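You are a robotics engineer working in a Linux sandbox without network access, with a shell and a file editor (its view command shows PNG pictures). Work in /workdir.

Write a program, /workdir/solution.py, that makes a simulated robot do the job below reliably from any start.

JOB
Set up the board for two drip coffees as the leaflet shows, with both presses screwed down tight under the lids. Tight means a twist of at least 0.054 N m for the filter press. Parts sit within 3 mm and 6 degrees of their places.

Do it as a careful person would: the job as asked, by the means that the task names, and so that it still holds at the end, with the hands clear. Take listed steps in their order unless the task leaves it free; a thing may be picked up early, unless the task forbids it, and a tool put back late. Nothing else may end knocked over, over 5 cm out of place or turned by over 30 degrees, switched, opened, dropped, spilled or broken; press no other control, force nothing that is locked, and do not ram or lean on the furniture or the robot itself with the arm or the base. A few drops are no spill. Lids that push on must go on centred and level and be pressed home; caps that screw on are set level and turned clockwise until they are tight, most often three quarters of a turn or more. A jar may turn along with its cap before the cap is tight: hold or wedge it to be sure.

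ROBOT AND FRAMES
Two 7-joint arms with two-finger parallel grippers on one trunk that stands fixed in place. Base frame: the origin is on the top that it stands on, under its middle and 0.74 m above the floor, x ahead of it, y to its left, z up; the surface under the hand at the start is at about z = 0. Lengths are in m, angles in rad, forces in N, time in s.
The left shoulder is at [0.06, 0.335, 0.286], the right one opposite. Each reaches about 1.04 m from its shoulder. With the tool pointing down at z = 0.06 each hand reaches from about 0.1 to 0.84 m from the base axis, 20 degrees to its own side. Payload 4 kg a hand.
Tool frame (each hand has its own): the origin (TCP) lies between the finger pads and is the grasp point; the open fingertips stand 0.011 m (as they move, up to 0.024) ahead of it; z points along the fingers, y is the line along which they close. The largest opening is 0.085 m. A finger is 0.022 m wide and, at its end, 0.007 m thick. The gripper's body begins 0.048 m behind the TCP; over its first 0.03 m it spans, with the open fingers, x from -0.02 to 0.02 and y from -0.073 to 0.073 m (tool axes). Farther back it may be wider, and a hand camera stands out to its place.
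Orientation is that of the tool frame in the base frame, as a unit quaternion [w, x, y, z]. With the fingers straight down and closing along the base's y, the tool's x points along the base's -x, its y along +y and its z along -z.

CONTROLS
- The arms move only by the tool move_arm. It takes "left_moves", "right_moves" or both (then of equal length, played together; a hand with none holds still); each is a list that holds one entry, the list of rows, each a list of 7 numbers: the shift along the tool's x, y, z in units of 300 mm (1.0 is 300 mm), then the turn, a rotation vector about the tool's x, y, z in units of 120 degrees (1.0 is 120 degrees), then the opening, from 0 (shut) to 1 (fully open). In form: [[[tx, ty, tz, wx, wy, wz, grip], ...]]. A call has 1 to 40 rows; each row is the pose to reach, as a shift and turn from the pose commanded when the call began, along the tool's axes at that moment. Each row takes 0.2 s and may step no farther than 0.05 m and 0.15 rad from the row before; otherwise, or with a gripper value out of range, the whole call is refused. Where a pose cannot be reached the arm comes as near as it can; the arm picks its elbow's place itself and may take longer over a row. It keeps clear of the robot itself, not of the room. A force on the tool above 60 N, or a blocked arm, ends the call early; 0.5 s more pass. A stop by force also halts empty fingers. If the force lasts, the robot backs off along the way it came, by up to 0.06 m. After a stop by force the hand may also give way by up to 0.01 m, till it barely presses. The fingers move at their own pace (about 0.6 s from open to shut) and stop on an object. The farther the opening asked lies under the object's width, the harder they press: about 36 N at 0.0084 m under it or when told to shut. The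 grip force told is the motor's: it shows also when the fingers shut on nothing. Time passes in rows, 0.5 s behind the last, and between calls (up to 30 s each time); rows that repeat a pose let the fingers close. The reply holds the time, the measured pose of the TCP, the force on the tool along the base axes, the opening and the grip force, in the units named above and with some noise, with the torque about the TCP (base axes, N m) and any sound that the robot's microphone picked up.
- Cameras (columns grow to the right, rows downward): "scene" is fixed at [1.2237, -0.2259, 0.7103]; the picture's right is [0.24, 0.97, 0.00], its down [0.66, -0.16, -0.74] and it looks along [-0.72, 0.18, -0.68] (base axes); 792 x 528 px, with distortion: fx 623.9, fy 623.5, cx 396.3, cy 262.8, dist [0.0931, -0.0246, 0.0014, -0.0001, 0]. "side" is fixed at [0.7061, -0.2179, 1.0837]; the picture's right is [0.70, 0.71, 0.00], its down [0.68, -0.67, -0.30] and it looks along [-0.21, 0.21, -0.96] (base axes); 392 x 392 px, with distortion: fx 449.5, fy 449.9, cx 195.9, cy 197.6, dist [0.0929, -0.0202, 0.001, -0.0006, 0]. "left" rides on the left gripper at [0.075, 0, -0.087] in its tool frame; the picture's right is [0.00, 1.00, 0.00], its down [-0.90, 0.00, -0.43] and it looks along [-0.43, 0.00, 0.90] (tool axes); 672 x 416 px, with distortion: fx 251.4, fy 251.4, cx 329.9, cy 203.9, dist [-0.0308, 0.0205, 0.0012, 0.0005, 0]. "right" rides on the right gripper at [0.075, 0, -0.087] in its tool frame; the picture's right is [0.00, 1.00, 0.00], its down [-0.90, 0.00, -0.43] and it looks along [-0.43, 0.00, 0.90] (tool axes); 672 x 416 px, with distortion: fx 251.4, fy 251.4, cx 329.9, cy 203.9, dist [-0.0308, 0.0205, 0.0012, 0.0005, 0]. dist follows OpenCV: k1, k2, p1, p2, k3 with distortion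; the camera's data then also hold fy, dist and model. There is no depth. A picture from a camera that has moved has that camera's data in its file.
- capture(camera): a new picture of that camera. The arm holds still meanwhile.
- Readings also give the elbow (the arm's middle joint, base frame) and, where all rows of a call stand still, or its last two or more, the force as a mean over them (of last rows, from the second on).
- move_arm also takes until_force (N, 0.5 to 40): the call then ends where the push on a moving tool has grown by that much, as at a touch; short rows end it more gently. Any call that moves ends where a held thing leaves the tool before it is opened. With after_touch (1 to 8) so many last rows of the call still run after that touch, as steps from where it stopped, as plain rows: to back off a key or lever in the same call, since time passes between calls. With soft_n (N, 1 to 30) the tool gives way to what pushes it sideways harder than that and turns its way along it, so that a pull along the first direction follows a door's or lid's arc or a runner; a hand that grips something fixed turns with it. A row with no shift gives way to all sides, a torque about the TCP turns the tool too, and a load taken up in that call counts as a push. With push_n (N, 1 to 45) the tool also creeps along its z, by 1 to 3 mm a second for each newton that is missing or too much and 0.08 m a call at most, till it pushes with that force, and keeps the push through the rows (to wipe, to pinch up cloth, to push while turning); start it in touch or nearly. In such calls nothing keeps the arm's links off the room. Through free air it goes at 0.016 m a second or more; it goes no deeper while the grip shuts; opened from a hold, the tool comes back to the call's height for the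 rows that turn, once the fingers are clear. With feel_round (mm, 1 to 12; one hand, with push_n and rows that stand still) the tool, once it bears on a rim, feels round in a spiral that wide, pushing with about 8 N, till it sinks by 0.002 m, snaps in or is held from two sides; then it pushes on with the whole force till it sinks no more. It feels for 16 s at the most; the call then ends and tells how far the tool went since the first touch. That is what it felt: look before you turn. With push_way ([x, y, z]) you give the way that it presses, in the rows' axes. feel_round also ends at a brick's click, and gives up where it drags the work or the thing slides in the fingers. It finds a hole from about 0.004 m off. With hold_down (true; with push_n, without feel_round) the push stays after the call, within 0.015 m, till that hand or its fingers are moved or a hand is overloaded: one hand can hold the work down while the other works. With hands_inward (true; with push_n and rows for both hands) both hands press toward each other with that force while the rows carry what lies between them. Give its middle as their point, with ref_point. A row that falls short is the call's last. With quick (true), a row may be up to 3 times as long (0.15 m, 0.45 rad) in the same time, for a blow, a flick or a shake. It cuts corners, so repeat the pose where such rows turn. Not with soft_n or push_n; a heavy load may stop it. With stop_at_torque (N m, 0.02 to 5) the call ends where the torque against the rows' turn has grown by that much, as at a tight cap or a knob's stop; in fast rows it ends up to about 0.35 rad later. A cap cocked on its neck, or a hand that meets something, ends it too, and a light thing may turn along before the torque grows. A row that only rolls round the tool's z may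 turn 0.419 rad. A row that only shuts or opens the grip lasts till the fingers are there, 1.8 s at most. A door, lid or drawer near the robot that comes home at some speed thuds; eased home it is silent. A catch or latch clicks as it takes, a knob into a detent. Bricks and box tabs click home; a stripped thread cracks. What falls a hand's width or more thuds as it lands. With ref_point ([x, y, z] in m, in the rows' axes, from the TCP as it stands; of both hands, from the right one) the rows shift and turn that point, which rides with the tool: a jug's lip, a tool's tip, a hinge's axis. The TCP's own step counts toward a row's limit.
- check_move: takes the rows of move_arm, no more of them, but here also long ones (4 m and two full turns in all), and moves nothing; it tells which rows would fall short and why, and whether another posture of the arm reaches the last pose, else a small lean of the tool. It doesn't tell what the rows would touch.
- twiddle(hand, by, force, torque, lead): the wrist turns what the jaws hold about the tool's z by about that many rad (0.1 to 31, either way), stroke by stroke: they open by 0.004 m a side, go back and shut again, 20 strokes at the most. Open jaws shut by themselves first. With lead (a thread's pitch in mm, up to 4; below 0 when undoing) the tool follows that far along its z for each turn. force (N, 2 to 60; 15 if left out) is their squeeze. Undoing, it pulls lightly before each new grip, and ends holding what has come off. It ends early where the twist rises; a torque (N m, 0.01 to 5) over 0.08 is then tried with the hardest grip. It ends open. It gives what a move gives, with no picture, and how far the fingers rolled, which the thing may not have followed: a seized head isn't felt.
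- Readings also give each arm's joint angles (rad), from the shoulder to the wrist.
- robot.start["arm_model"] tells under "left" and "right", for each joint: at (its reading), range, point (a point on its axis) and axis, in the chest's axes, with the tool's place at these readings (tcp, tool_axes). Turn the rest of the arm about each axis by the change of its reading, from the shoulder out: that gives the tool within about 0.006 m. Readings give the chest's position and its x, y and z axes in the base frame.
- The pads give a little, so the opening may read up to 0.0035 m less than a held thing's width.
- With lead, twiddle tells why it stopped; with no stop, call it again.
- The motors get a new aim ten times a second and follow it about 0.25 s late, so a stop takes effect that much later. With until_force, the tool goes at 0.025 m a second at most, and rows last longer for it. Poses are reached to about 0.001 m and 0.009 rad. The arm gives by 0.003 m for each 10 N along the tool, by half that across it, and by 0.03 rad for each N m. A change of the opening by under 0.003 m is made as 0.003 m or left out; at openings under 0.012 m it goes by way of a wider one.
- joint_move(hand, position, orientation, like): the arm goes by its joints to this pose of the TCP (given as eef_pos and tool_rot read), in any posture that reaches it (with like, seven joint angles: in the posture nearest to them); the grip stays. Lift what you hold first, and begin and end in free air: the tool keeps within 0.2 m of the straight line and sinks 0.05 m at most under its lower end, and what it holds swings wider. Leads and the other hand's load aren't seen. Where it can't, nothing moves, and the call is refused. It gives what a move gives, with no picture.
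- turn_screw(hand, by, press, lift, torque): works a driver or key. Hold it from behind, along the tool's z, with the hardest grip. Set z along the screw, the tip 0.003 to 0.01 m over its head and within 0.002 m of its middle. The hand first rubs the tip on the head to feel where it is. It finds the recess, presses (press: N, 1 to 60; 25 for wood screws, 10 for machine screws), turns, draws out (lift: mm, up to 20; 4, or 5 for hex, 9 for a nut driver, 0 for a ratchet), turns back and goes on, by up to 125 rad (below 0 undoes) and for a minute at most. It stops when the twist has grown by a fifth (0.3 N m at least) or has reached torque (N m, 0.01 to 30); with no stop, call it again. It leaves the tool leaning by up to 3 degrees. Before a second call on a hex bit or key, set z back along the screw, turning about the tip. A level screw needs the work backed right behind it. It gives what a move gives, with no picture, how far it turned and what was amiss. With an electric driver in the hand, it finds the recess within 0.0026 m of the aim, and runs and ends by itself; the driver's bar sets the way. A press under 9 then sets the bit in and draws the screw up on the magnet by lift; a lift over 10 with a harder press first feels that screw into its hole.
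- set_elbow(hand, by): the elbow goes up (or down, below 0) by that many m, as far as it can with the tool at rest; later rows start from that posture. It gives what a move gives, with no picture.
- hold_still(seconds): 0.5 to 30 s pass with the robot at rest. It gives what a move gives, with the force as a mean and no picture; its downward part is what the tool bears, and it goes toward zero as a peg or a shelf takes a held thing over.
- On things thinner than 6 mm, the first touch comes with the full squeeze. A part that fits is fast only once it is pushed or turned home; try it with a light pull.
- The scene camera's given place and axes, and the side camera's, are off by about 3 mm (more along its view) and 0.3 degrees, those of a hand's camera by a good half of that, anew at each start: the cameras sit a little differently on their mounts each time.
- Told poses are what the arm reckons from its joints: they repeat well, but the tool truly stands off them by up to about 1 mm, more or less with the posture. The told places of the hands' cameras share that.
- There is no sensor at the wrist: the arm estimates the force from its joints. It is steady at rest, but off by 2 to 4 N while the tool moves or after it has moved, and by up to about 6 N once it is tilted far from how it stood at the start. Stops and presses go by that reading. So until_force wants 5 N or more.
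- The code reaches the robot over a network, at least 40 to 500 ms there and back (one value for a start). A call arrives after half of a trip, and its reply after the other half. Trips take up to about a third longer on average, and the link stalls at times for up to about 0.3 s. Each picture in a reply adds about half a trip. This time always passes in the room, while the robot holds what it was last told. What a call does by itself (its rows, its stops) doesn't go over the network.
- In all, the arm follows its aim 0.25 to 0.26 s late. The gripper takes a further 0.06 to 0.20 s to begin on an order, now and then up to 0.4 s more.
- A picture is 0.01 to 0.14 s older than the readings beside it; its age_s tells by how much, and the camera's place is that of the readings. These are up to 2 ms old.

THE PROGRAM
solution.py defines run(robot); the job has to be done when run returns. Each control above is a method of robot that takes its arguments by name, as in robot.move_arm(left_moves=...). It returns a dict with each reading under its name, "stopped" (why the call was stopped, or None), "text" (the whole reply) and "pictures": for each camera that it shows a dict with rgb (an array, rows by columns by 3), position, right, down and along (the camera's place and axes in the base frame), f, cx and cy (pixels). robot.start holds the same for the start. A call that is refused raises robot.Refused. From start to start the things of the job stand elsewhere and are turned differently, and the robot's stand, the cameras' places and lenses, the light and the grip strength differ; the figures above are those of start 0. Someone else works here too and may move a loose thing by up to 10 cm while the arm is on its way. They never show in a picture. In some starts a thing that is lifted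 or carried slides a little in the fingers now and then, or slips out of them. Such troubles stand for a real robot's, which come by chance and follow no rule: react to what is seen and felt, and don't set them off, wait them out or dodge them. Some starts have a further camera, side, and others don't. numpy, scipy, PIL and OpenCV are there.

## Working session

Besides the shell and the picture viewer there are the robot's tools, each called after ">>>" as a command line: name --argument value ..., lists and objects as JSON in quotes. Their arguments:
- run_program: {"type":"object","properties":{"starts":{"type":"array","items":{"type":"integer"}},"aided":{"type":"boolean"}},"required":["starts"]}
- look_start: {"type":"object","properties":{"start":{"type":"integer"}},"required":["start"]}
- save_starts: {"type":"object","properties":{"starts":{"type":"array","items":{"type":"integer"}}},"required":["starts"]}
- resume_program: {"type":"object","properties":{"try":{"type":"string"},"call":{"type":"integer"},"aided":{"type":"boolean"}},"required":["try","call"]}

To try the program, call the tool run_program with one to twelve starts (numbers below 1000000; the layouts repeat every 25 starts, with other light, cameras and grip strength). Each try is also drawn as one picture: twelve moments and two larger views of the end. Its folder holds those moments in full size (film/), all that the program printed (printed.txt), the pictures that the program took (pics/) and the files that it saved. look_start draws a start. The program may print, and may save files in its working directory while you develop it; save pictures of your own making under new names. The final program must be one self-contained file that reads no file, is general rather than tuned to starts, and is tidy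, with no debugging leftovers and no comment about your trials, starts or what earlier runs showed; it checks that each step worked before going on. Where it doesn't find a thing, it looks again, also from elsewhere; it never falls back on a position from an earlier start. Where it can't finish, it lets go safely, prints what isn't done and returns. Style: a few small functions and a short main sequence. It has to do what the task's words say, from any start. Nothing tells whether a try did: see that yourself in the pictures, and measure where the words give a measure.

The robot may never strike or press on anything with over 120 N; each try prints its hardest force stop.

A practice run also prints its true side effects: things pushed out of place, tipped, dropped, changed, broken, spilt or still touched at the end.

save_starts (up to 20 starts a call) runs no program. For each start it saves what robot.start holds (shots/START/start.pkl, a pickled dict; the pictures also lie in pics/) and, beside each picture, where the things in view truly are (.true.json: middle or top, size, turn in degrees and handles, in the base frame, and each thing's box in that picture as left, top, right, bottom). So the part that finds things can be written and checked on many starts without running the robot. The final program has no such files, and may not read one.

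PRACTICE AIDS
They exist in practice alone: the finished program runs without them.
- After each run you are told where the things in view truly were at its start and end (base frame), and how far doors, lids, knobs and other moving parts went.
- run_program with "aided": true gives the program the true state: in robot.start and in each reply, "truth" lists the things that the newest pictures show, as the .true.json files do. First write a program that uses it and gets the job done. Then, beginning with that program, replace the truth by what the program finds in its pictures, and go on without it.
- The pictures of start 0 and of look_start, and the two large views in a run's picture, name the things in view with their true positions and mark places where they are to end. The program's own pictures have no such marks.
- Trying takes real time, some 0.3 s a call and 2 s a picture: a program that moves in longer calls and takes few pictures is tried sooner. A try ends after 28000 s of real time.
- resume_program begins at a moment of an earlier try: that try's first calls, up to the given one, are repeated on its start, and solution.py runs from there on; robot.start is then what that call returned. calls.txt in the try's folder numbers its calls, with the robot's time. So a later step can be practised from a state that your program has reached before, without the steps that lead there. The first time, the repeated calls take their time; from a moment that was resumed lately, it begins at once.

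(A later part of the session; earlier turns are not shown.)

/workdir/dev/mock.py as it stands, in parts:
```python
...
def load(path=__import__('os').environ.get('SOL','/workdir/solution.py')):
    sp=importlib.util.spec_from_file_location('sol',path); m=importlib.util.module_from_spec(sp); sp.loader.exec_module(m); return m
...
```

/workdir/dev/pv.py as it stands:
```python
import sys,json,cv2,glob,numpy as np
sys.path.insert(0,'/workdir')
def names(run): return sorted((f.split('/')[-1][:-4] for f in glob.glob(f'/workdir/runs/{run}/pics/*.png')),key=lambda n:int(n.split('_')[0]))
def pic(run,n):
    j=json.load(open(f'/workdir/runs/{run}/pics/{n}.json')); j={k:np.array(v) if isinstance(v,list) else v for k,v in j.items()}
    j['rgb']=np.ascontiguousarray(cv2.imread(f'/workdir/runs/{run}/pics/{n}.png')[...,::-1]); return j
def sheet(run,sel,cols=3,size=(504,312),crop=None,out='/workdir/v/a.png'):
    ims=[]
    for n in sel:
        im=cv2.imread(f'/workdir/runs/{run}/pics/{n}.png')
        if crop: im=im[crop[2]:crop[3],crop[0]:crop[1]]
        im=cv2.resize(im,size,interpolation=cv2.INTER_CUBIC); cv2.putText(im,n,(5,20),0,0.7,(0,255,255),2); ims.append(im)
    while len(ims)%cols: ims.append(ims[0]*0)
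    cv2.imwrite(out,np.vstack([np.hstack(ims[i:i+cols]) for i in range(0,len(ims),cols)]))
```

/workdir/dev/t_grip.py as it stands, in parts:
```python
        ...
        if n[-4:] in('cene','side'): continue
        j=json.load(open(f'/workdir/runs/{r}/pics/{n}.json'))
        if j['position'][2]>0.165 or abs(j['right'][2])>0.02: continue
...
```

>>> run_program --starts '[124,125,126,127,128,129,130,131,132,133,134,135]'

```text
start 124: the program ran to its end; ended at 1209 s after 876 calls; force stops 0; side effects: none; picture: runs/051_start124/film.png
truly, at the start (base frame, m): coffee serving board middle [0.491, -0.186, 0.01], turned 162.0 degrees; coffee glass middle [0.471, 0.035, 0.036], turned 171.0 degrees; drip plate middle [0.262, -0.111, 0.009], turned 169.0 degrees; filter chamber middle [0.325, 0.058, 0.028], turned 65.0 degrees; filter lid middle [0.082, 0.101, 0.017], turned -83.0 degrees; coffee glass middle [0.885, 0.124, 0.036], turned 59.0 degrees; drip plate middle [0.745, -0.028, 0.009], turned 20.0 degrees; filter chamber middle [0.566, 0.005, 0.028], turned -70.0 degrees; filter lid middle [0.705, -0.129, 0.017], turned -171.0 degrees; condensed milk tin middle [0.355, -0.037, 0.023], turned 160.0 degrees; filter press middle [0.118, -0.033, 0.023], turned 142.0 degrees; filter press middle [0.565, 0.132, 0.023], turned 26.0 degrees; drip coffee leaflet middle [0.451, 0.306, 0.133], turned -1.0 degrees
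truly, at the end (base frame, m): coffee serving board middle [0.491, -0.186, 0.01], turned 162.0 degrees; coffee glass middle [0.573, -0.212, 0.048], turned 146.0 degrees; drip plate middle [0.573, -0.212, 0.087], turned 134.0 degrees; filter chamber middle [0.41, -0.16, 0.114], turned -17.0 degrees; filter lid middle [0.573, -0.212, 0.152], turned -158.0 degrees; coffee glass middle [0.411, -0.16, 0.048], turned 11.0 degrees; drip plate middle [0.411, -0.16, 0.087], turned -24.0 degrees; filter chamber middle [0.573, -0.211, 0.114], turned 163.0 degrees; filter lid middle [0.409, -0.16, 0.152], turned -163.0 degrees; condensed milk tin middle [0.492, -0.186, 0.035], turned 117.0 degrees; filter press middle [0.41, -0.16, 0.127], turned 172.0 degrees; filter press middle [0.573, -0.211, 0.127], turned 2.0 degrees

start 125: the program ran to its end; ended at 1367 s after 974 calls; force stops 0; side effects: none; picture: runs/051_start125/film.png
truly, at the start (base frame, m): coffee serving board middle [0.473, -0.076, 0.01], turned 7.0 degrees; coffee glass middle [0.315, 0.114, 0.036], turned -118.0 degrees; drip plate middle [0.209, -0.133, 0.009], turned 119.0 degrees; filter chamber middle [0.436, 0.058, 0.028], turned 36.0 degrees; filter lid middle [0.075, 0.132, 0.017], turned -52.0 degrees; coffee glass middle [0.779, 0.133, 0.036], turned 116.0 degrees; drip plate middle [0.703, 0.037, 0.009], turned 3.0 degrees; filter chamber middle [0.582, -0.196, 0.028], turned 168.0 degrees; filter lid middle [0.764, -0.133, 0.017], turned -178.0 degrees; condensed milk tin middle [0.618, 0.098, 0.023], turned -72.0 degrees; filter press middle [0.172, 0.119, 0.023], turned 132.0 degrees; filter press middle [0.841, -0.037, 0.023], turned 134.0 degrees; drip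 coffee leaflet middle [0.463, 0.305, 0.133], turned 6.0 degrees
truly, at the end (base frame, m): coffee serving board middle [0.473, -0.076, 0.01], turned 7.0 degrees; coffee glass middle [0.557, -0.065, 0.048], turned -153.0 degrees; drip plate middle [0.558, -0.066, 0.087], turned 81.0 degrees; filter chamber middle [0.389, -0.086, 0.114], turned 7.0 degrees; filter lid middle [0.558, -0.066, 0.152], turned -112.0 degrees; coffee glass middle [0.389, -0.086, 0.048], turned 62.0 degrees; drip plate middle [0.39, -0.087, 0.087], turned -66.0 degrees; filter chamber middle [0.558, -0.065, 0.114], turned -173.0 degrees; filter lid middle [0.389, -0.086, 0.152], turned -157.0 degrees; condensed milk tin middle [0.474, -0.075, 0.035], turned -64.0 degrees; filter press middle [0.558, -0.065, 0.127], turned 85.0 degrees; filter press middle [0.389, -0.086, 0.127], turned 150.0 degrees
Trouble: a glass is not where it was

start 126: the program ran to its end; ended at 1462 s after 1080 calls; force stops 0; side effects: none; picture: runs/051_start126/film.png
truly, at the start (base frame, m): coffee serving board middle [0.51, -0.113, 0.01], turned -11.0 degrees; coffee glass middle [0.512, 0.083, 0.036], turned 170.0 degrees; drip plate middle [0.302, 0.048, 0.009], turned 3.0 degrees; filter chamber middle [0.258, -0.126, 0.028], turned 40.0 degrees; filter lid middle [0.116, 0.031, 0.017], turned -143.0 degrees; coffee glass middle [0.708, -0.03, 0.036], turned 160.0 degrees; drip plate middle [0.662, -0.245, 0.009], turned 91.0 degrees; filter chamber middle [0.88, -0.154, 0.028], turned -54.0 degrees; filter lid middle [0.802, 0.038, 0.017], turned 122.0 degrees; condensed milk tin middle [0.417, 0.03, 0.023], turned 141.0 degrees; filter press middle [0.148, -0.056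, 0.023], turned 105.0 degrees; filter press middle [0.678, 0.079, 0.023], turned -61.0 degrees; drip coffee leaflet middle [0.554, 0.295, 0.133], turned -1.0 degrees
truly, at the end (base frame, m): coffee serving board middle [0.51, -0.113, 0.01], turned -11.0 degrees; coffee glass middle [0.427, -0.095, 0.048], turned 153.0 degrees; drip plate middle [0.427, -0.096, 0.087], turned -33.0 degrees; filter chamber middle [0.427, -0.097, 0.114], turned -11.0 degrees; filter lid middle [0.426, -0.096, 0.152], turned -156.0 degrees; coffee glass middle [0.593, -0.128, 0.048], turned 152.0 degrees; drip plate middle [0.593, -0.129, 0.087], turned 117.0 degrees; filter chamber middle [0.593, -0.129, 0.114], turned -10.0 degrees; filter lid middle [0.592, -0.129, 0.152], turned 45.0 degrees; condensed milk tin middle [0.51, -0.112, 0.035], turned 122.0 degrees; filter press middle [0.427, -0.097, 0.127], turned 55.0 degrees; filter press middle [0.593, -0.129, 0.127], turned -126.0 degrees
Trouble: the right arm was stopped on its way
Trouble: the right arm was stopped on its way

start 127: the program ran to its end; ended at 1892 s after 1365 calls; force stops 0; side effects: none; picture: runs/051_start127/film.png
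truly, at the start (base frame, m): coffee serving board middle [0.5, 0.065, 0.01], turned -180.0 degrees; coffee glass middle [0.449, -0.122, 0.036], turned 73.0 degrees; drip plate middle [0.833, 0.219, 0.009], turned -110.0 degrees; filter chamber middle [0.915, -0.084, 0.028], turned -162.0 degrees; filter lid middle [0.745, -0.09, 0.017], turned 160.0 degrees; coffee glass middle [0.319, 0.168, 0.036], turned -98.0 degrees; drip plate middle [0.262, 0.044, 0.009], turned -91.0 degrees; filter chamber middle [0.315, -0.084, 0.028], turned -146.0 degrees; filter lid middle [0.151, -0.107, 0.017], turned -109.0 degrees; condensed milk tin middle [0.687, 0.185, 0.023], turned -138.0 degrees; filter press middle [0.72, 0.097, 0.023], turned -163.0 degrees; filter press middle [0.286, -0.238, 0.023], turned 45.0 degrees; drip coffee leaflet middle [0.572, -0.298, 0.133], turned -174.0 degrees
truly, at the end (base frame, m): coffee serving board middle [0.5, 0.065, 0.01], turned 180.0 degrees; coffee glass middle [0.416, 0.066, 0.048], turned 83.0 degrees; drip plate middle [0.585, 0.067, 0.087], turned 145.0 degrees; filter chamber middle [0.585, 0.066, 0.114], turned -179.0 degrees; filter lid middle [0.585, 0.065, 0.152], turned -137.0 degrees; coffee glass middle [0.586, 0.066, 0.048], turned -90.0 degrees; drip plate middle [0.416, 0.065, 0.087], turned -72.0 degrees; filter chamber middle [0.416, 0.064, 0.114], turned -179.0 degrees; filter lid middle [0.416, 0.065, 0.152], turned -67.0 degrees; condensed milk tin middle [0.501, 0.065, 0.035], turned -156.0 degrees; filter press middle [0.416, 0.064, 0.127], turned 180.0 degrees
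Trouble: a glass did not go into its place
Trouble: the left arm was stopped on its way
Trouble: the left arm was stopped on its way
Trouble: the left arm was stopped on its way
Trouble: the left arm was stopped on its way

start 128: the program ran to its end; ended at 1262 s after 924 calls; force stops 0; side effects: none; picture: runs/051_start128/film.png
truly, at the start (base frame, m): coffee serving board middle [0.493, 0.138, 0.01], turned -176.0 degrees; coffee glass middle [0.952, -0.005, 0.036], turned -66.0 degrees; drip plate middle [0.713, 0.046, 0.009], turned -27.0 degrees; filter chamber middle [0.515, -0.004, 0.028], turned 8.0 degrees; filter lid middle [0.77, -0.124, 0.017], turned -79.0 degrees; coffee glass middle [0.327, 0.248, 0.036], turned -104.0 degrees; drip plate middle [0.236, -0.006, 0.009], turned -97.0 degrees; filter chamber middle [0.162, 0.222, 0.028], turned 57.0 degrees; filter lid middle [0.114, -0.093, 0.017], turned -175.0 degrees; condensed milk tin middle [0.386, 0.012, 0.023], turned 131.0 degrees; filter press middle [0.672, -0.171, 0.023], turned 28.0 degrees; filter press middle [0.422, -0.147, 0.023], turned -68.0 degrees; drip coffee leaflet middle [0.469, -0.327, 0.133], turned -179.0 degrees
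truly, at the end (base frame, m): coffee serving board middle [0.493, 0.138, 0.01], turned -176.0 degrees; coffee glass middle [0.408, 0.13, 0.048], turned -56.0 degrees; drip plate middle [0.408, 0.13, 0.087], turned -29.0 degrees; filter chamber middle [0.577, 0.143, 0.114], turned 5.0 degrees; filter lid middle [0.408, 0.132, 0.152], turned -12.0 degrees; coffee glass middle [0.578, 0.144, 0.048], turned -109.0 degrees; drip plate middle [0.577, 0.143, 0.087], turned -63.0 degrees; filter chamber middle [0.408, 0.131, 0.114], turned -176.0 degrees; filter lid middle [0.577, 0.144, 0.152], turned -112.0 degrees; condensed milk tin middle [0.492, 0.137, 0.035], turned 151.0 degrees; filter press middle [0.408, 0.131, 0.127], turned 100.0 degrees; filter press middle [0.577, 0.143, 0.127], turned -34.0 degrees

start 129: the program ran to its end; ended at 1225 s after 907 calls; force stops 0; side effects: none; picture: runs/051_start129/film.png
truly, at the start (base frame, m): coffee serving board middle [0.441, -0.133, 0.01], turned 177.0 degrees; coffee glass middle [0.208, 0.125, 0.036], turned 71.0 degrees; drip plate middle [0.049, 0.112, 0.009], turned 16.0 degrees; filter chamber middle [0.311, -0.275, 0.028], turned 95.0 degrees; filter lid middle [0.169, -0.151, 0.017], turned 152.0 degrees; coffee glass middle [0.935, -0.048, 0.036], turned -121.0 degrees; drip plate middle [0.722, -0.016, 0.009], turned 131.0 degrees; filter chamber middle [0.648, -0.197, 0.028], turned 96.0 degrees; filter lid middle [0.829, 0.12, 0.017], turned 60.0 degrees; condensed milk tin middle [0.535, 0.149, 0.023], turned -10.0 degrees; filter press middle [0.346, 0.125, 0.023], turned -180.0 degrees; filter press middle [0.59, 0.026, 0.023], turned 78.0 degrees; drip coffee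 leaflet middle [0.474, 0.309, 0.133], turned -1.0 degrees
truly, at the end (base frame, m): coffee serving board middle [0.441, -0.133, 0.01], turned 177.0 degrees; coffee glass middle [0.526, -0.137, 0.048], turned 18.0 degrees; drip plate middle [0.525, -0.137, 0.087], turned -70.0 degrees; filter chamber middle [0.525, -0.137, 0.114], turned -3.0 degrees; filter lid middle [0.525, -0.137, 0.152], turned 136.0 degrees; coffee glass middle [0.356, -0.128, 0.048], turned -109.0 degrees; drip plate middle [0.356, -0.128, 0.087], turned 137.0 degrees; filter chamber middle [0.357, -0.128, 0.114], turned -2.0 degrees; filter lid middle [0.357, -0.128, 0.152], turned 6.0 degrees; condensed milk tin middle [0.442, -0.132, 0.035], turned -34.0 degrees; filter press middle [0.525, -0.137, 0.127], turned 61.0 degrees

start 130: the program ran to its end; ended at 1998 s after 1303 calls; force stops 0; side effects: none; picture: runs/051_start130/film.png
truly, at the start (base frame, m): coffee serving board middle [0.503, -0.044, 0.01], turned -1.0 degrees; coffee glass middle [0.3, -0.197, 0.036], turned -158.0 degrees; drip plate middle [0.106, 0.137, 0.009], turned -143.0 degrees; filter chamber middle [0.291, -0.01, 0.028], turned -162.0 degrees; filter lid middle [0.442, 0.11, 0.017], turned -10.0 degrees; coffee glass middle [0.738, 0.104, 0.036], turned -157.0 degrees; drip plate middle [0.753, -0.209, 0.009], turned 87.0 degrees; filter chamber middle [0.983, -0.137, 0.028], turned -148.0 degrees; filter lid middle [0.887, 0.092, 0.017], turned -66.0 degrees; condensed milk tin middle [0.393, -0.21, 0.023], turned 10.0 degrees; filter press middle [0.141, -0.2, 0.023], turned -59.0 degrees; filter press middle [0.611, 0.093, 0.023], turned -30.0 degrees; drip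 coffee leaflet middle [0.441, 0.318, 0.133], turned 2.0 degrees
truly, at the end (base frame, m): coffee serving board middle [0.503, -0.044, 0.01], turned -1.0 degrees; coffee glass middle [0.587, -0.044, 0.048], turned -171.0 degrees; drip plate middle [0.586, -0.045, 0.087], turned 161.0 degrees; filter chamber middle [0.587, -0.045, 0.114], turned 179.0 degrees; filter lid middle [0.417, -0.042, 0.152], turned 145.0 degrees; coffee glass middle [0.417, -0.041, 0.048], turned 146.0 degrees; drip plate middle [0.417, -0.042, 0.087], turned 112.0 degrees; filter chamber middle [0.418, -0.042, 0.114], turned 179.0 degrees; filter lid middle [0.586, -0.045, 0.152], turned -172.0 degrees; condensed milk tin middle [0.503, -0.043, 0.035], turned 23.0 degrees; filter press middle [0.418, -0.042, 0.127], turned -96.0 degrees; filter press middle [0.587, -0.045, 0.127], turned -39.0 degrees
Trouble: the right arm was stopped on its way
Trouble: the right arm was stopped on its way
Trouble: the right arm was stopped on its way
Trouble: the right arm was stopped on its way

start 131: the program ran to its end; ended at 1381 s after 1042 calls; force stops 0; side effects: none; picture: runs/051_start131/film.png
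truly, at the start (base frame, m): coffee serving board middle [0.493, -0.064, 0.01], turned -167.0 degrees; coffee glass middle [0.449, 0.098, 0.036], turned 112.0 degrees; drip plate middle [0.317, -0.257, 0.009], turned -150.0 degrees; filter chamber middle [0.223, 0.02, 0.028], turned -147.0 degrees; filter lid middle [0.044, -0.141, 0.017], turned 139.0 degrees; coffee glass middle [0.72, 0.1, 0.036], turned -146.0 degrees; drip plate middle [0.779, -0.262, 0.009], turned -71.0 degrees; filter chamber middle [0.71, -0.019, 0.028], turned 40.0 degrees; filter lid middle [0.873, -0.044, 0.017], turned -97.0 degrees; condensed milk tin middle [0.575, 0.092, 0.023], turned -29.0 degrees; filter press middle [0.092, 0.044, 0.023], turned -76.0 degrees; filter press middle [0.856, 0.074, 0.023], turned -82.0 degrees; drip coffee leaflet middle [0.586, 0.301, 0.133], turned 0.0 degrees
truly, at the end (base frame, m): coffee serving board middle [0.493, -0.064, 0.01], turned -167.0 degrees; coffee glass middle [0.576, -0.044, 0.048], turned 90.0 degrees; drip plate middle [0.576, -0.045, 0.087], turned -140.0 degrees; filter chamber middle [0.576, -0.045, 0.114], turned -167.0 degrees; filter lid middle [0.576, -0.045, 0.152], turned 136.0 degrees; coffee glass middle [0.41, -0.083, 0.048], turned 174.0 degrees; drip plate middle [0.409, -0.083, 0.087], turned -51.0 degrees; filter chamber middle [0.41, -0.084, 0.114], turned 14.0 degrees; filter lid middle [0.41, -0.084, 0.152], turned -81.0 degrees; condensed milk tin middle [0.493, -0.064, 0.035], turned -36.0 degrees; filter press middle [0.576, -0.045, 0.127], turned -99.0 degrees; filter press middle [0.41, -0.084, 0.127], turned -113.0 degrees
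Trouble: a glass is not where it was

start 132: the program ran to its end; ended at 1564 s after 1064 calls; force stops 0; side effects: none; picture: runs/051_start132/film.png
truly, at the start (base frame, m): coffee serving board middle [0.409, 0.097, 0.01], turned -172.0 degrees; coffee glass middle [0.533, -0.069, 0.036], turned -73.0 degrees; drip plate middle [0.617, 0.1, 0.009], turned 179.0 degrees; filter chamber middle [0.625, 0.232, 0.028], turned 95.0 degrees; filter lid middle [0.773, 0.058, 0.017], turned 173.0 degrees; coffee glass middle [0.139, 0.05, 0.036], turned -81.0 degrees; drip plate middle [0.193, -0.101, 0.009], turned 92.0 degrees; filter chamber middle [-0.077, -0.123, 0.028], turned -111.0 degrees; filter lid middle [0.076, 0.209, 0.017], turned -72.0 degrees; condensed milk tin middle [0.757, -0.062, 0.023], turned -95.0 degrees; filter press middle [0.675, -0.046, 0.023], turned 170.0 degrees; filter press middle [0.343, -0.043, 0.023], turned 47.0 degrees; drip coffee leaflet middle [0.426, -0.279, 0.133], turned -180.0 degrees
truly, at the end (base frame, m): coffee serving board middle [0.409, 0.097, 0.01], turned -172.0 degrees; coffee glass middle [0.494, 0.108, 0.048], turned -64.0 degrees; drip plate middle [0.493, 0.108, 0.087], turned 175.0 degrees; filter chamber middle [0.493, 0.108, 0.114], turned -172.0 degrees; filter lid middle [0.493, 0.109, 0.152], turned 167.0 degrees; coffee glass middle [0.325, 0.084, 0.048], turned -19.0 degrees; drip plate middle [0.324, 0.083, 0.087], turned 125.0 degrees; filter chamber middle [0.324, 0.084, 0.114], turned -172.0 degrees; filter lid middle [0.324, 0.085, 0.152], turned -33.0 degrees; condensed milk tin middle [0.41, 0.096, 0.035], turned -77.0 degrees; filter press middle [0.324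, 0.084, 0.127], turned -121.0 degrees; filter press middle [0.493, 0.108, 0.127], turned 73.0 degrees
Trouble: the right arm was stopped on its way

start 133: the program ran to its end; ended at 1468 s after 1005 calls; force stops 0; side effects: none; picture: runs/051_start133/film.png
truly, at the start (base frame, m): coffee serving board middle [0.496, 0.142, 0.01], turned 154.0 degrees; coffee glass middle [0.995, -0.072, 0.036], turned 12.0 degrees; drip plate middle [0.898, 0.229, 0.009], turned -179.0 degrees; filter chamber middle [0.736, -0.081, 0.028], turned -15.0 degrees; filter lid middle [0.817, 0.015, 0.017], turned 97.0 degrees; coffee glass middle [0.582, -0.078, 0.036], turned 15.0 degrees; drip plate middle [0.25, 0.195, 0.009], turned 149.0 degrees; filter chamber middle [0.179, -0.004, 0.028], turned 95.0 degrees; filter lid middle [0.076, 0.19, 0.017], turned -156.0 degrees; condensed milk tin middle [0.463, -0.049, 0.023], turned 169.0 degrees; filter press middle [0.697, 0.111, 0.023], turned 71.0 degrees; filter press middle [0.461, -0.148, 0.023], turned 76.0 degrees; drip coffee leaflet middle [0.437, -0.314, 0.133], turned -178.0 degrees
truly, at the end (base frame, m): coffee serving board middle [0.496, 0.142, 0.01], turned 154.0 degrees; coffee glass middle [0.572, 0.106, 0.048], turned 34.0 degrees; drip plate middle [0.572, 0.104, 0.087], turned 173.0 degrees; filter chamber middle [0.573, 0.105, 0.114], turned -25.0 degrees; filter lid middle [0.573, 0.105, 0.152], turned 96.0 degrees; coffee glass middle [0.419, 0.178, 0.048], turned 27.0 degrees; drip plate middle [0.42, 0.178, 0.087], turned 138.0 degrees; filter chamber middle [0.419, 0.178, 0.114], turned 154.0 degrees; filter lid middle [0.419, 0.179, 0.152], turned -71.0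 degrees; condensed milk tin middle [0.497, 0.142, 0.035], turned -175.0 degrees; filter press middle [0.419, 0.178, 0.127], turned 100.0 degrees

start 134: the program ran to its end; ended at 2797 s after 1750 calls; force stops 0; side effects: none; picture: runs/051_start134/film.png
truly, at the start (base frame, m): coffee serving board middle [0.281, 0.109, 0.01], turned -178.0 degrees; coffee glass middle [0.674, 0.063, 0.036], turned 136.0 degrees; drip plate middle [0.488, 0.239, 0.009], turned 130.0 degrees; filter chamber middle [0.779, 0.024, 0.028], turned -36.0 degrees; filter lid middle [0.662, -0.108, 0.017], turned 27.0 degrees; coffee glass middle [-0.145, -0.065, 0.036], turned 110.0 degrees; drip plate middle [0.177, -0.108, 0.009], turned 20.0 degrees; filter chamber middle [0.32, -0.061, 0.028], turned -179.0 degrees; filter lid middle [-0.088, 0.082, 0.017], turned 120.0 degrees; condensed milk tin middle [0.462, -0.041, 0.023], turned 113.0 degrees; filter press middle [0.592, 0.152, 0.023], turned 26.0 degrees; filter press middle [-0.013, 0.178, 0.023], turned -7.0 degrees; drip coffee leaflet middle [0.405, -0.306, 0.133], turned -174.0 degrees
truly, at the end (base frame, m): coffee serving board middle [0.281, 0.109, 0.01], turned -178.0 degrees; coffee glass middle [0.366, 0.112, 0.048], turned 135.0 degrees; drip plate middle [0.196, 0.106, 0.087], turned 147.0 degrees; filter chamber middle [0.365, 0.111, 0.114], turned 3.0 degrees; filter lid middle [0.196, 0.106, 0.152], turned -82.0 degrees; coffee glass middle [0.195, 0.107, 0.048], turned 15.0 degrees; drip plate middle [0.366, 0.111, 0.087], turned 3.0 degrees; filter chamber middle [0.196, 0.106, 0.114], turned -178.0 degrees; filter lid middle [0.366, 0.112, 0.152], turned 173.0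 degrees; condensed milk tin middle [0.28, 0.108, 0.035], turned 145.0 degrees; filter press middle [0.365, 0.111, 0.127], turned 15.0 degrees; filter press middle [0.196, 0.106, 0.127], turned -32.0 degrees
Trouble: the right arm was stopped on its way
Trouble: the right arm was stopped on its way
Trouble: the right arm was stopped on its way
Trouble: the left arm was stopped on its way
Trouble: a lid is not where it was
Trouble: the right arm was stopped on its way

start 135: the program ran to its end; ended at 1393 s after 956 calls; force stops 0; side effects: none; picture: runs/051_start135/film.png
truly, at the start (base frame, m): coffee serving board middle [0.567, -0.094, 0.01], turned -6.0 degrees; coffee glass middle [0.313, -0.133, 0.036], turned -144.0 degrees; drip plate middle [0.179, -0.183, 0.009], turned -30.0 degrees; filter chamber middle [0.313, 0.071, 0.028], turned -174.0 degrees; filter lid middle [0.15, -0.075, 0.017], turned -118.0 degrees; coffee glass middle [0.533, 0.038, 0.036], turned 91.0 degrees; drip plate middle [0.735, -0.272, 0.009], turned -178.0 degrees; filter chamber middle [0.757, 0.025, 0.028], turned -22.0 degrees; filter lid middle [0.862, 0.05, 0.017], turned 152.0 degrees; condensed milk tin middle [0.199, 0.137, 0.023], turned 128.0 degrees; filter press middle [0.02, 0.14, 0.023], turned 149.0 degrees; filter press middle [0.61, 0.021, 0.023], turned -39.0 degrees; drip coffee leaflet middle [0.51, 0.304, 0.133], turned 7.0 degrees
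truly, at the end (base frame, m): coffee serving board middle [0.567, -0.093, 0.01], turned -6.0 degrees; coffee glass middle [0.652, -0.102, 0.048], turned -164.0 degrees; drip plate middle [0.483, -0.085, 0.087], turned -42.0 degrees; filter chamber middle [0.652, -0.102, 0.114], turned 175.0 degrees; filter lid middle [0.652, -0.102, 0.152], turned -167.0 degrees; coffee glass middle [0.484, -0.084, 0.048], turned 81.0 degrees; drip plate middle [0.652, -0.102, 0.087], turned -161.0 degrees; filter chamber middle [0.483, -0.085, 0.114], turned 175.0 degrees; filter lid middle [0.482, -0.085, 0.152], turned 124.0 degrees; condensed milk tin middle [0.567, -0.094, 0.035], turned 80.0 degrees; filter press middle [0.483, -0.085, 0.127], turned 84.0 degrees
Trouble: the left arm was stopped on its way
```

```bash
cd /workdir && cat > dev/t_051.py <<'E'
import numpy as np
D={124:((.491,-.186,162),[(.573,-.212),(.573,-.212),(.41,-.16),(.573,-.212),(.411,-.16),(.411,-.16),(.573,-.211),(.409,-.16),(.492,-.186)],[-17,163]),
125:((.473,-.076,7),[(.557,-.065),(.558,-.066),(.389,-.086),(.39,-.087),(.558,-.065),(.474,-.075)],[7,-173]),
126:((.51,-.113,-11),[(.427,-.095),(.427,-.096),(.427,-.097),(.426,-.096),(.593,-.128),(.593,-.129),(.592,-.129),(.51,-.112)],[-11,-10]),
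127:((.5,.065,180),[(.416,.066),(.585,.067),(.585,.066),(.585,.065),(.586,.066),(.416,.065),(.416,.064),(.501,.065)],[-179,-179]),
128:((.493,.138,-176),[(.408,.13),(.577,.143),(.408,.132),(.578,.144),(.408,.131),(.577,.144),(.492,.137)],[5,-176]),
129:((.441,-.133,177),[(.526,-.137),(.525,-.137),(.356,-.128),(.357,-.128),(.442,-.132)],[-3,-2]),
130:((.503,-.044,-1),[(.587,-.044),(.586,-.045),(.587,-.045),(.417,-.042),(.417,-.041),(.418,-.042),(.503,-.043)],[179,179]),
131:((.493,-.064,-167),[(.576,-.044),(.576,-.045),(.41,-.083),(.409,-.083),(.41,-.084),(.493,-.064)],[-167,14]),
132:((.409,.097,-172),[(.494,.108),(.493,.108),(.493,.109),(.325,.084),(.324,.083),(.324,.084),(.324,.085),(.41,.096)],[-172,-172]),
133:((.496,.142,154),[(.572,.106),(.572,.104),(.573,.105),(.419,.178),(.42,.178),(.419,.179),(.497,.142)],[-25,154]),
134:((.281,.109,-178),[(.366,.112),(.196,.106),(.365,.111),(.195,.107),(.366,.111),(.28,.108)],[3,-178]),
135:((.567,-.093,-6),[(.652,-.102),(.483,-.085),(.484,-.084),(.482,-.085),(.567,-.094)],[175,175])}
for s,((x,y,a),P,Y) in D.items():
    u=np.array([np.cos(np.radians(a)),np.sin(np.radians(a))]); T=np.array([x,y])+np.outer([-1,0,1],u)*0.085
    print(s,'max off mm %.1f'%(1e3*max(np.linalg.norm(T-p,axis=1).min() for p in np.array(P))),'handles',[(v-a+90)%180-90 for v in Y])
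E
python3 dev/t_051.py; python3 - <<'E'
import sys; sys.path.insert(0,'/workdir/dev')
from pv import *
ims=[]
for s in (127,129,133,135):
    r=f'051_start{s}'; n=names(r); print(s,len(n),n[-14:])
E
```

```text
124 max off mm 1.7 handles [1, 1]
125 max off mm 1.5 handles [0, 0]
126 max off mm 1.8 handles [0, 1]
127 max off mm 2.0 handles [1, 1]
128 max off mm 2.1 handles [1, 0]
129 max off mm 1.4 handles [0, 1]
130 max off mm 2.0 handles [0, 0]
131 max off mm 1.2 handles [0, 1]
132 max off mm 2.3 handles [0, 0]
133 max off mm 1.4 handles [1, 0]
134 max off mm 1.4 handles [1, 0]
135 max off mm 1.5 handles [1, 1]
127 210 ['1312_left', '1327_left', '1338_left', '1341_left', '1346_left', '1349_left', '1355_left', '1366_left', '1375_right', '1379_right', '1402_left', '1405_left', '1412_left', '1423_left']
129 110 ['846_right', '849_right', '858_left', '861_left', '884_right', '887_right', '893_right', '904_right', '912_left', '915_left', '940_right', '943_right', '949_right', '960_right']
133 120 ['954_left', '957_left', '967_right', '970_right', '993_left', '996_left', '1002_left', '1013_left', '1019_left', '1022_left', '1042_left', '1046_left', '1052_left', '1063_left']
135 122 ['956_right', '959_right', '963_right', '966_right', '975_left', '978_left', '981_left', '984_left', '985_scene', '986_side', '994_right', '997_right', '1003_right', '1014_right']
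```

View /workdir/runs/051_start134/film.png

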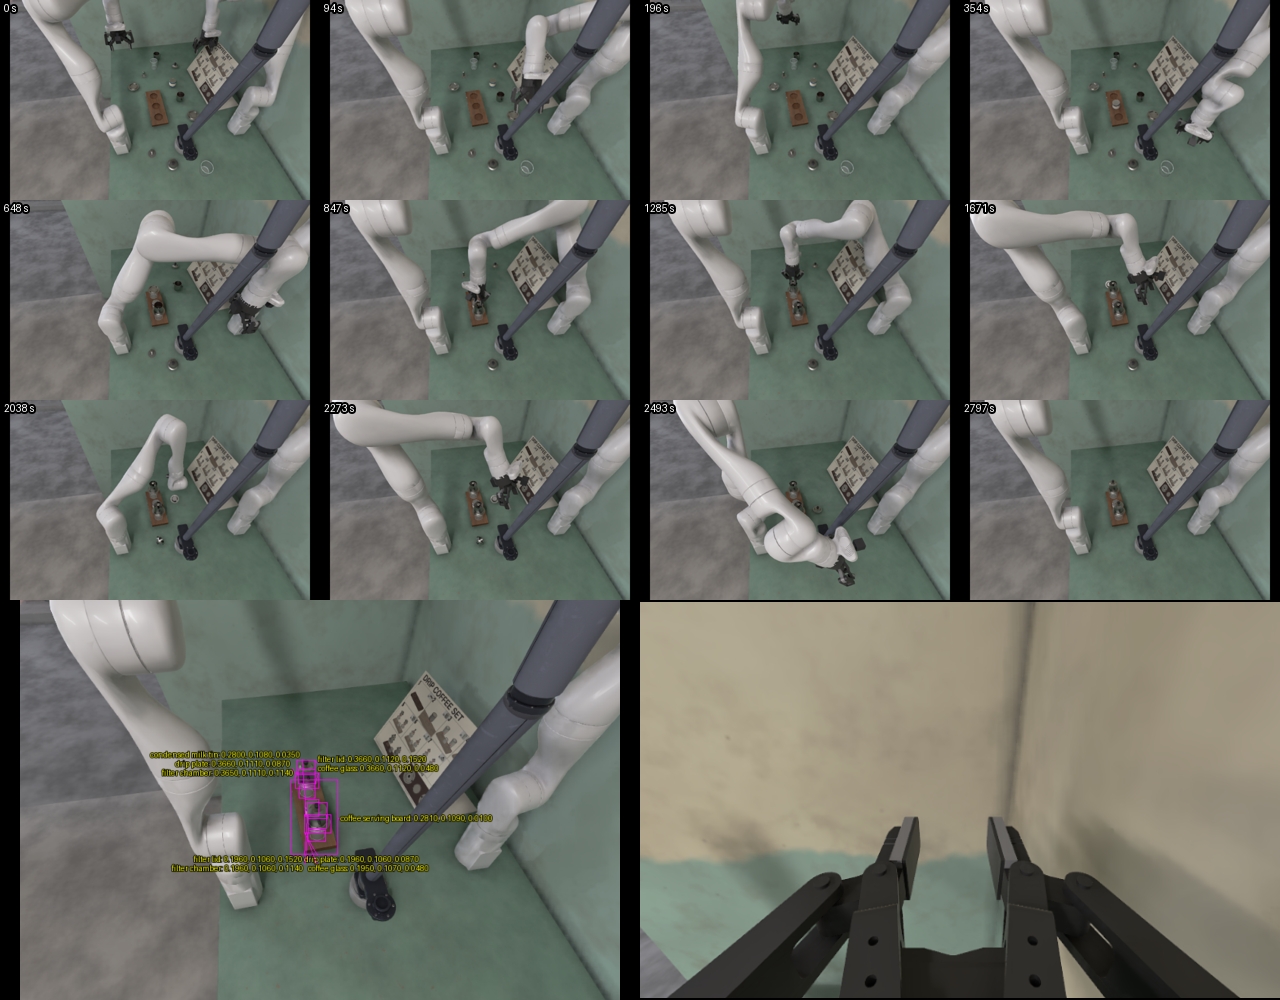

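```bash
cd /workdir && python3 - <<'E'
import sys; sys.path.insert(0,'/workdir/dev')
from pv import *
rows=[]
for s,sel in ((127,['1355_left','1366_left','1412_left','1423_left']),(129,['893_right','904_right','949_right','960_right']),(133,['1002_left','1013_left','1052_left','1063_left']),(135,['1003_right','1014_right'])):
    r=f'051_start{s}'
    if s==135:
        n=names(r); print(n[-26:]); sel=[x for x in n if x.endswith('right')][-10:-8]+sel
    ims=[]
    for n in sel:
        im=cv2.resize(cv2.imread(f'runs/{r}/pics/{n}.png')[0:300,110:560],(450,300)); cv2.putText(im,f'{s} {n}',(5,20),0,0.6,(0,255,255),2); ims.append(im)
    rows.append(np.hstack(ims))
cv2.imwrite('v/a.png',np.vstack(rows))
for s in (125,131): print(s,names(f'051_start{s}')[20:70])
E
```

```text
['850_right', '863_right', '873_right', '888_right', '899_right', '902_right', '907_right', '910_right', '917_right', '928_right', '937_left', '940_left', '956_right', '959_right', '963_right', '966_right', '975_left', '978_left', '981_left', '984_left', '985_scene', '986_side', '994_right', '997_right', '1003_right', '1014_right']
125 ['078_left', '079_scene', '080_side', '091_right', '095_right', '104_right', '117_right', '123_right', '127_right', '134_right', '147_right', '157_left', '160_left', '187_right', '190_right', '199_right', '205_right', '210_right', '216_right', '219_right', '222_right', '225_right', '233_left', '236_left', '239_left', '242_left', '243_scene', '244_side', '253_right', '256_right', '263_right', '275_right', '285_left', '289_left', '310_right', '313_right', '320_right', '331_right', '341_left', '344_left', '368_right', '372_right', '378_right', '389_right', '396_right', '400_right', '403_right', '410_right', '422_right', '427_right']
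131 ['080_left', '081_scene', '082_side', '091_right', '094_right', '097_right', '102_right', '110_left', '114_left', '118_left', '122_left', '123_scene', '124_side', '135_right', '138_right', '147_right', '159_right', '166_right', '169_right', '178_right', '183_right', '189_right', '195_right', '199_right', '203_right', '206_right', '214_left', '217_left', '221_left', '224_left', '225_scene', '226_side', '236_right', '239_right', '247_right', '258_right', '268_left', '271_left', '296_right', '299_right', '306_right', '318_right', '324_right', '327_right', '335_right', '346_right', '352_right', '355_right', '373_right', '377_right']
```

View /workdir/v/a.png

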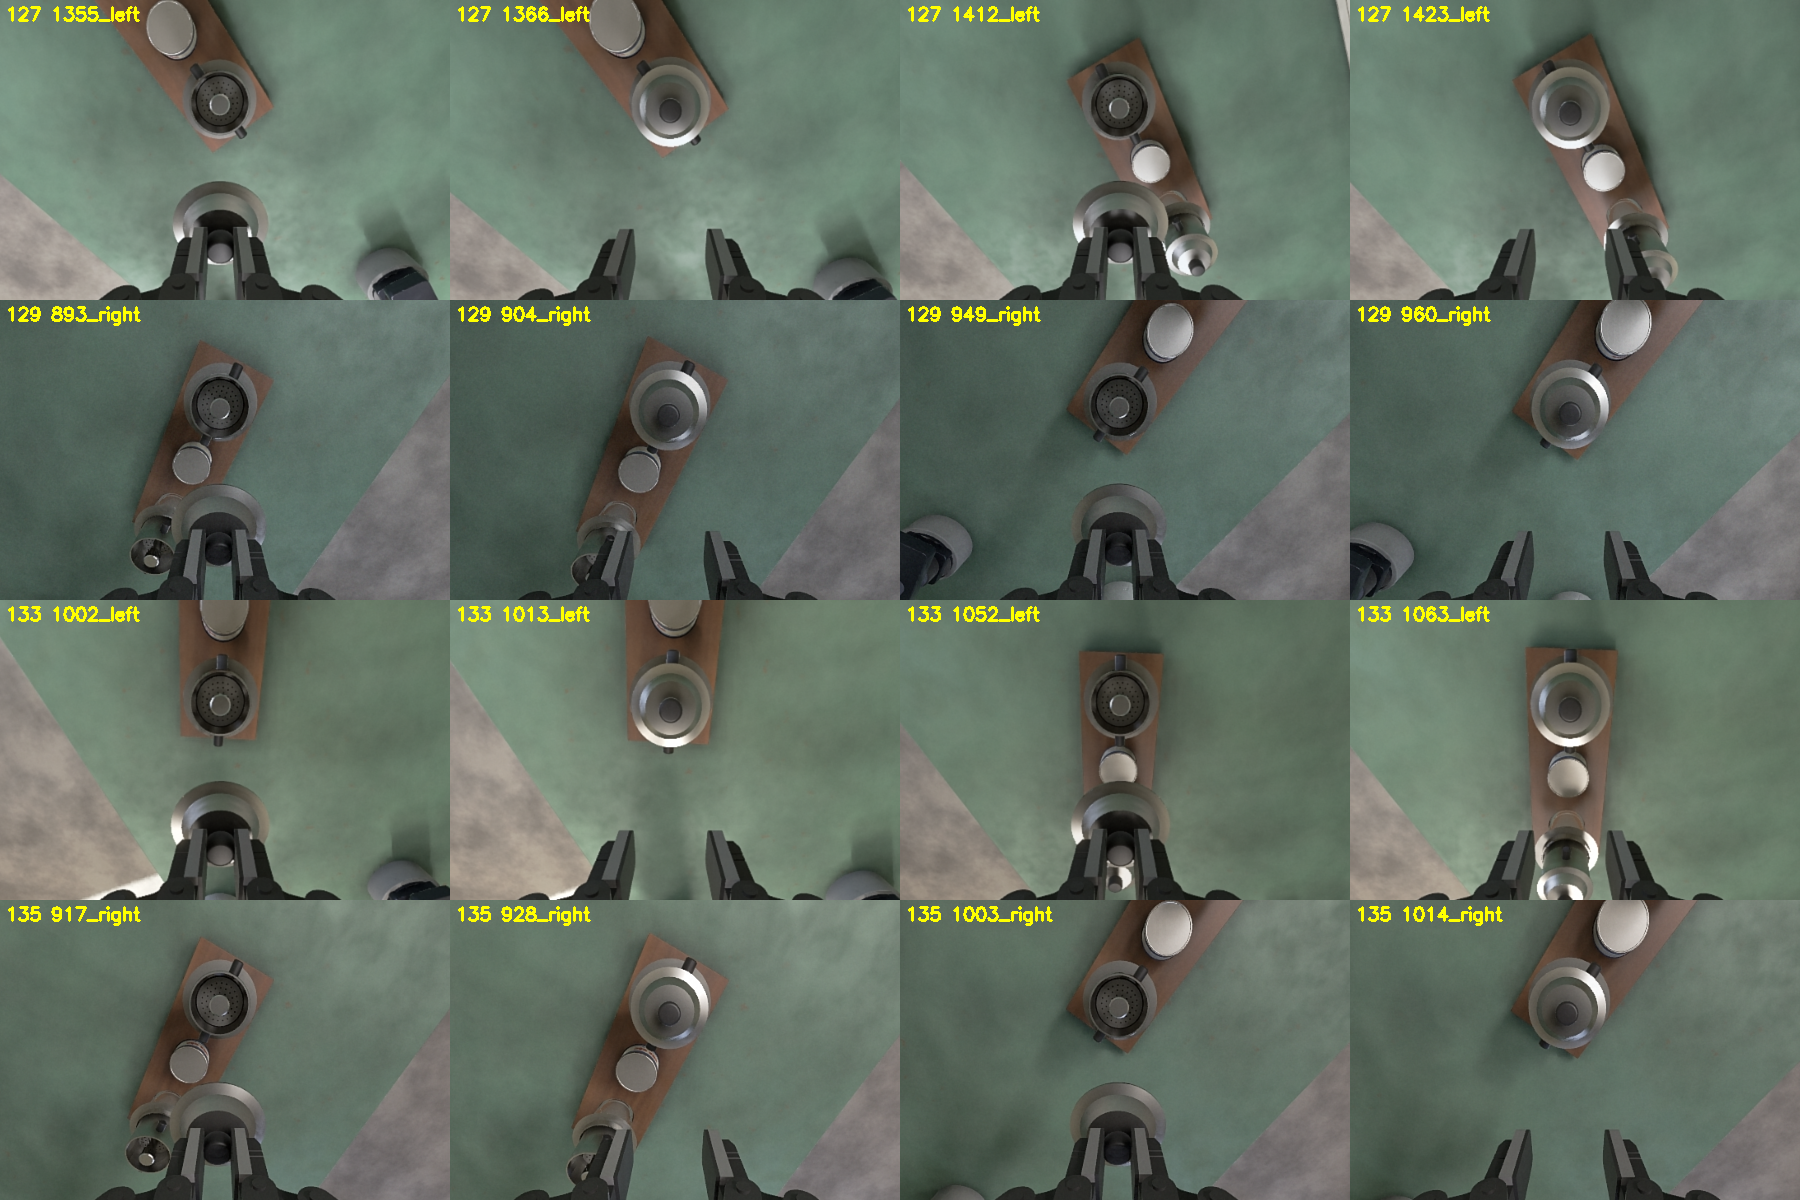

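```bash
cd /workdir && python3 - <<'E'
import sys; sys.path.insert(0,'/workdir/dev')
from pv import *
B={127:(.5,.065,180),129:(.441,-.133,177),133:(.496,.142,154),135:(.567,-.093,-6),128:(.493,.138,-176)}
for s,(x,y,a) in B.items():
    r=f'051_start{s}'; u=np.array([np.cos(np.radians(a)),np.sin(np.radians(a))]); c={-1:0,1:0}
    for n in names(r):
        if n[-4:] in('cene','side'): continue
        p=np.array(json.load(open(f'runs/{r}/pics/{n}.json'))['position'])
        for k in c:
            if np.linalg.norm(p[:2]-(np.array([x,y])+k*0.085*u))<0.025 and abs(p[2]-0.308)<0.004: c[k]+=1
    print(s,'looks at chamber height per slot',c)
ims=[]
for s,sel in ((125,['187_right','190_right','199_right','205_right','210_right','216_right']),(131,['166_right','169_right','178_right','183_right','189_right','195_right'])):
    for n in sel:
        im=cv2.resize(cv2.imread(f'runs/051_start{s}/pics/{n}.png'),(560,347)); cv2.putText(im,f'{s} {n}',(5,20),0,0.6,(0,255,255),2); ims.append(im)
cv2.imwrite('v/a.png',np.vstack([np.hstack(ims[i:i+3]) for i in range(0,12,3)]))
E
```

```text
127 looks at chamber height per slot {-1: 20, 1: 21}
129 looks at chamber height per slot {-1: 19, 1: 20}
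133 looks at chamber height per slot {-1: 20, 1: 20}
135 looks at chamber height per slot {-1: 20, 1: 19}
128 looks at chamber height per slot {-1: 19, 1: 19}
```

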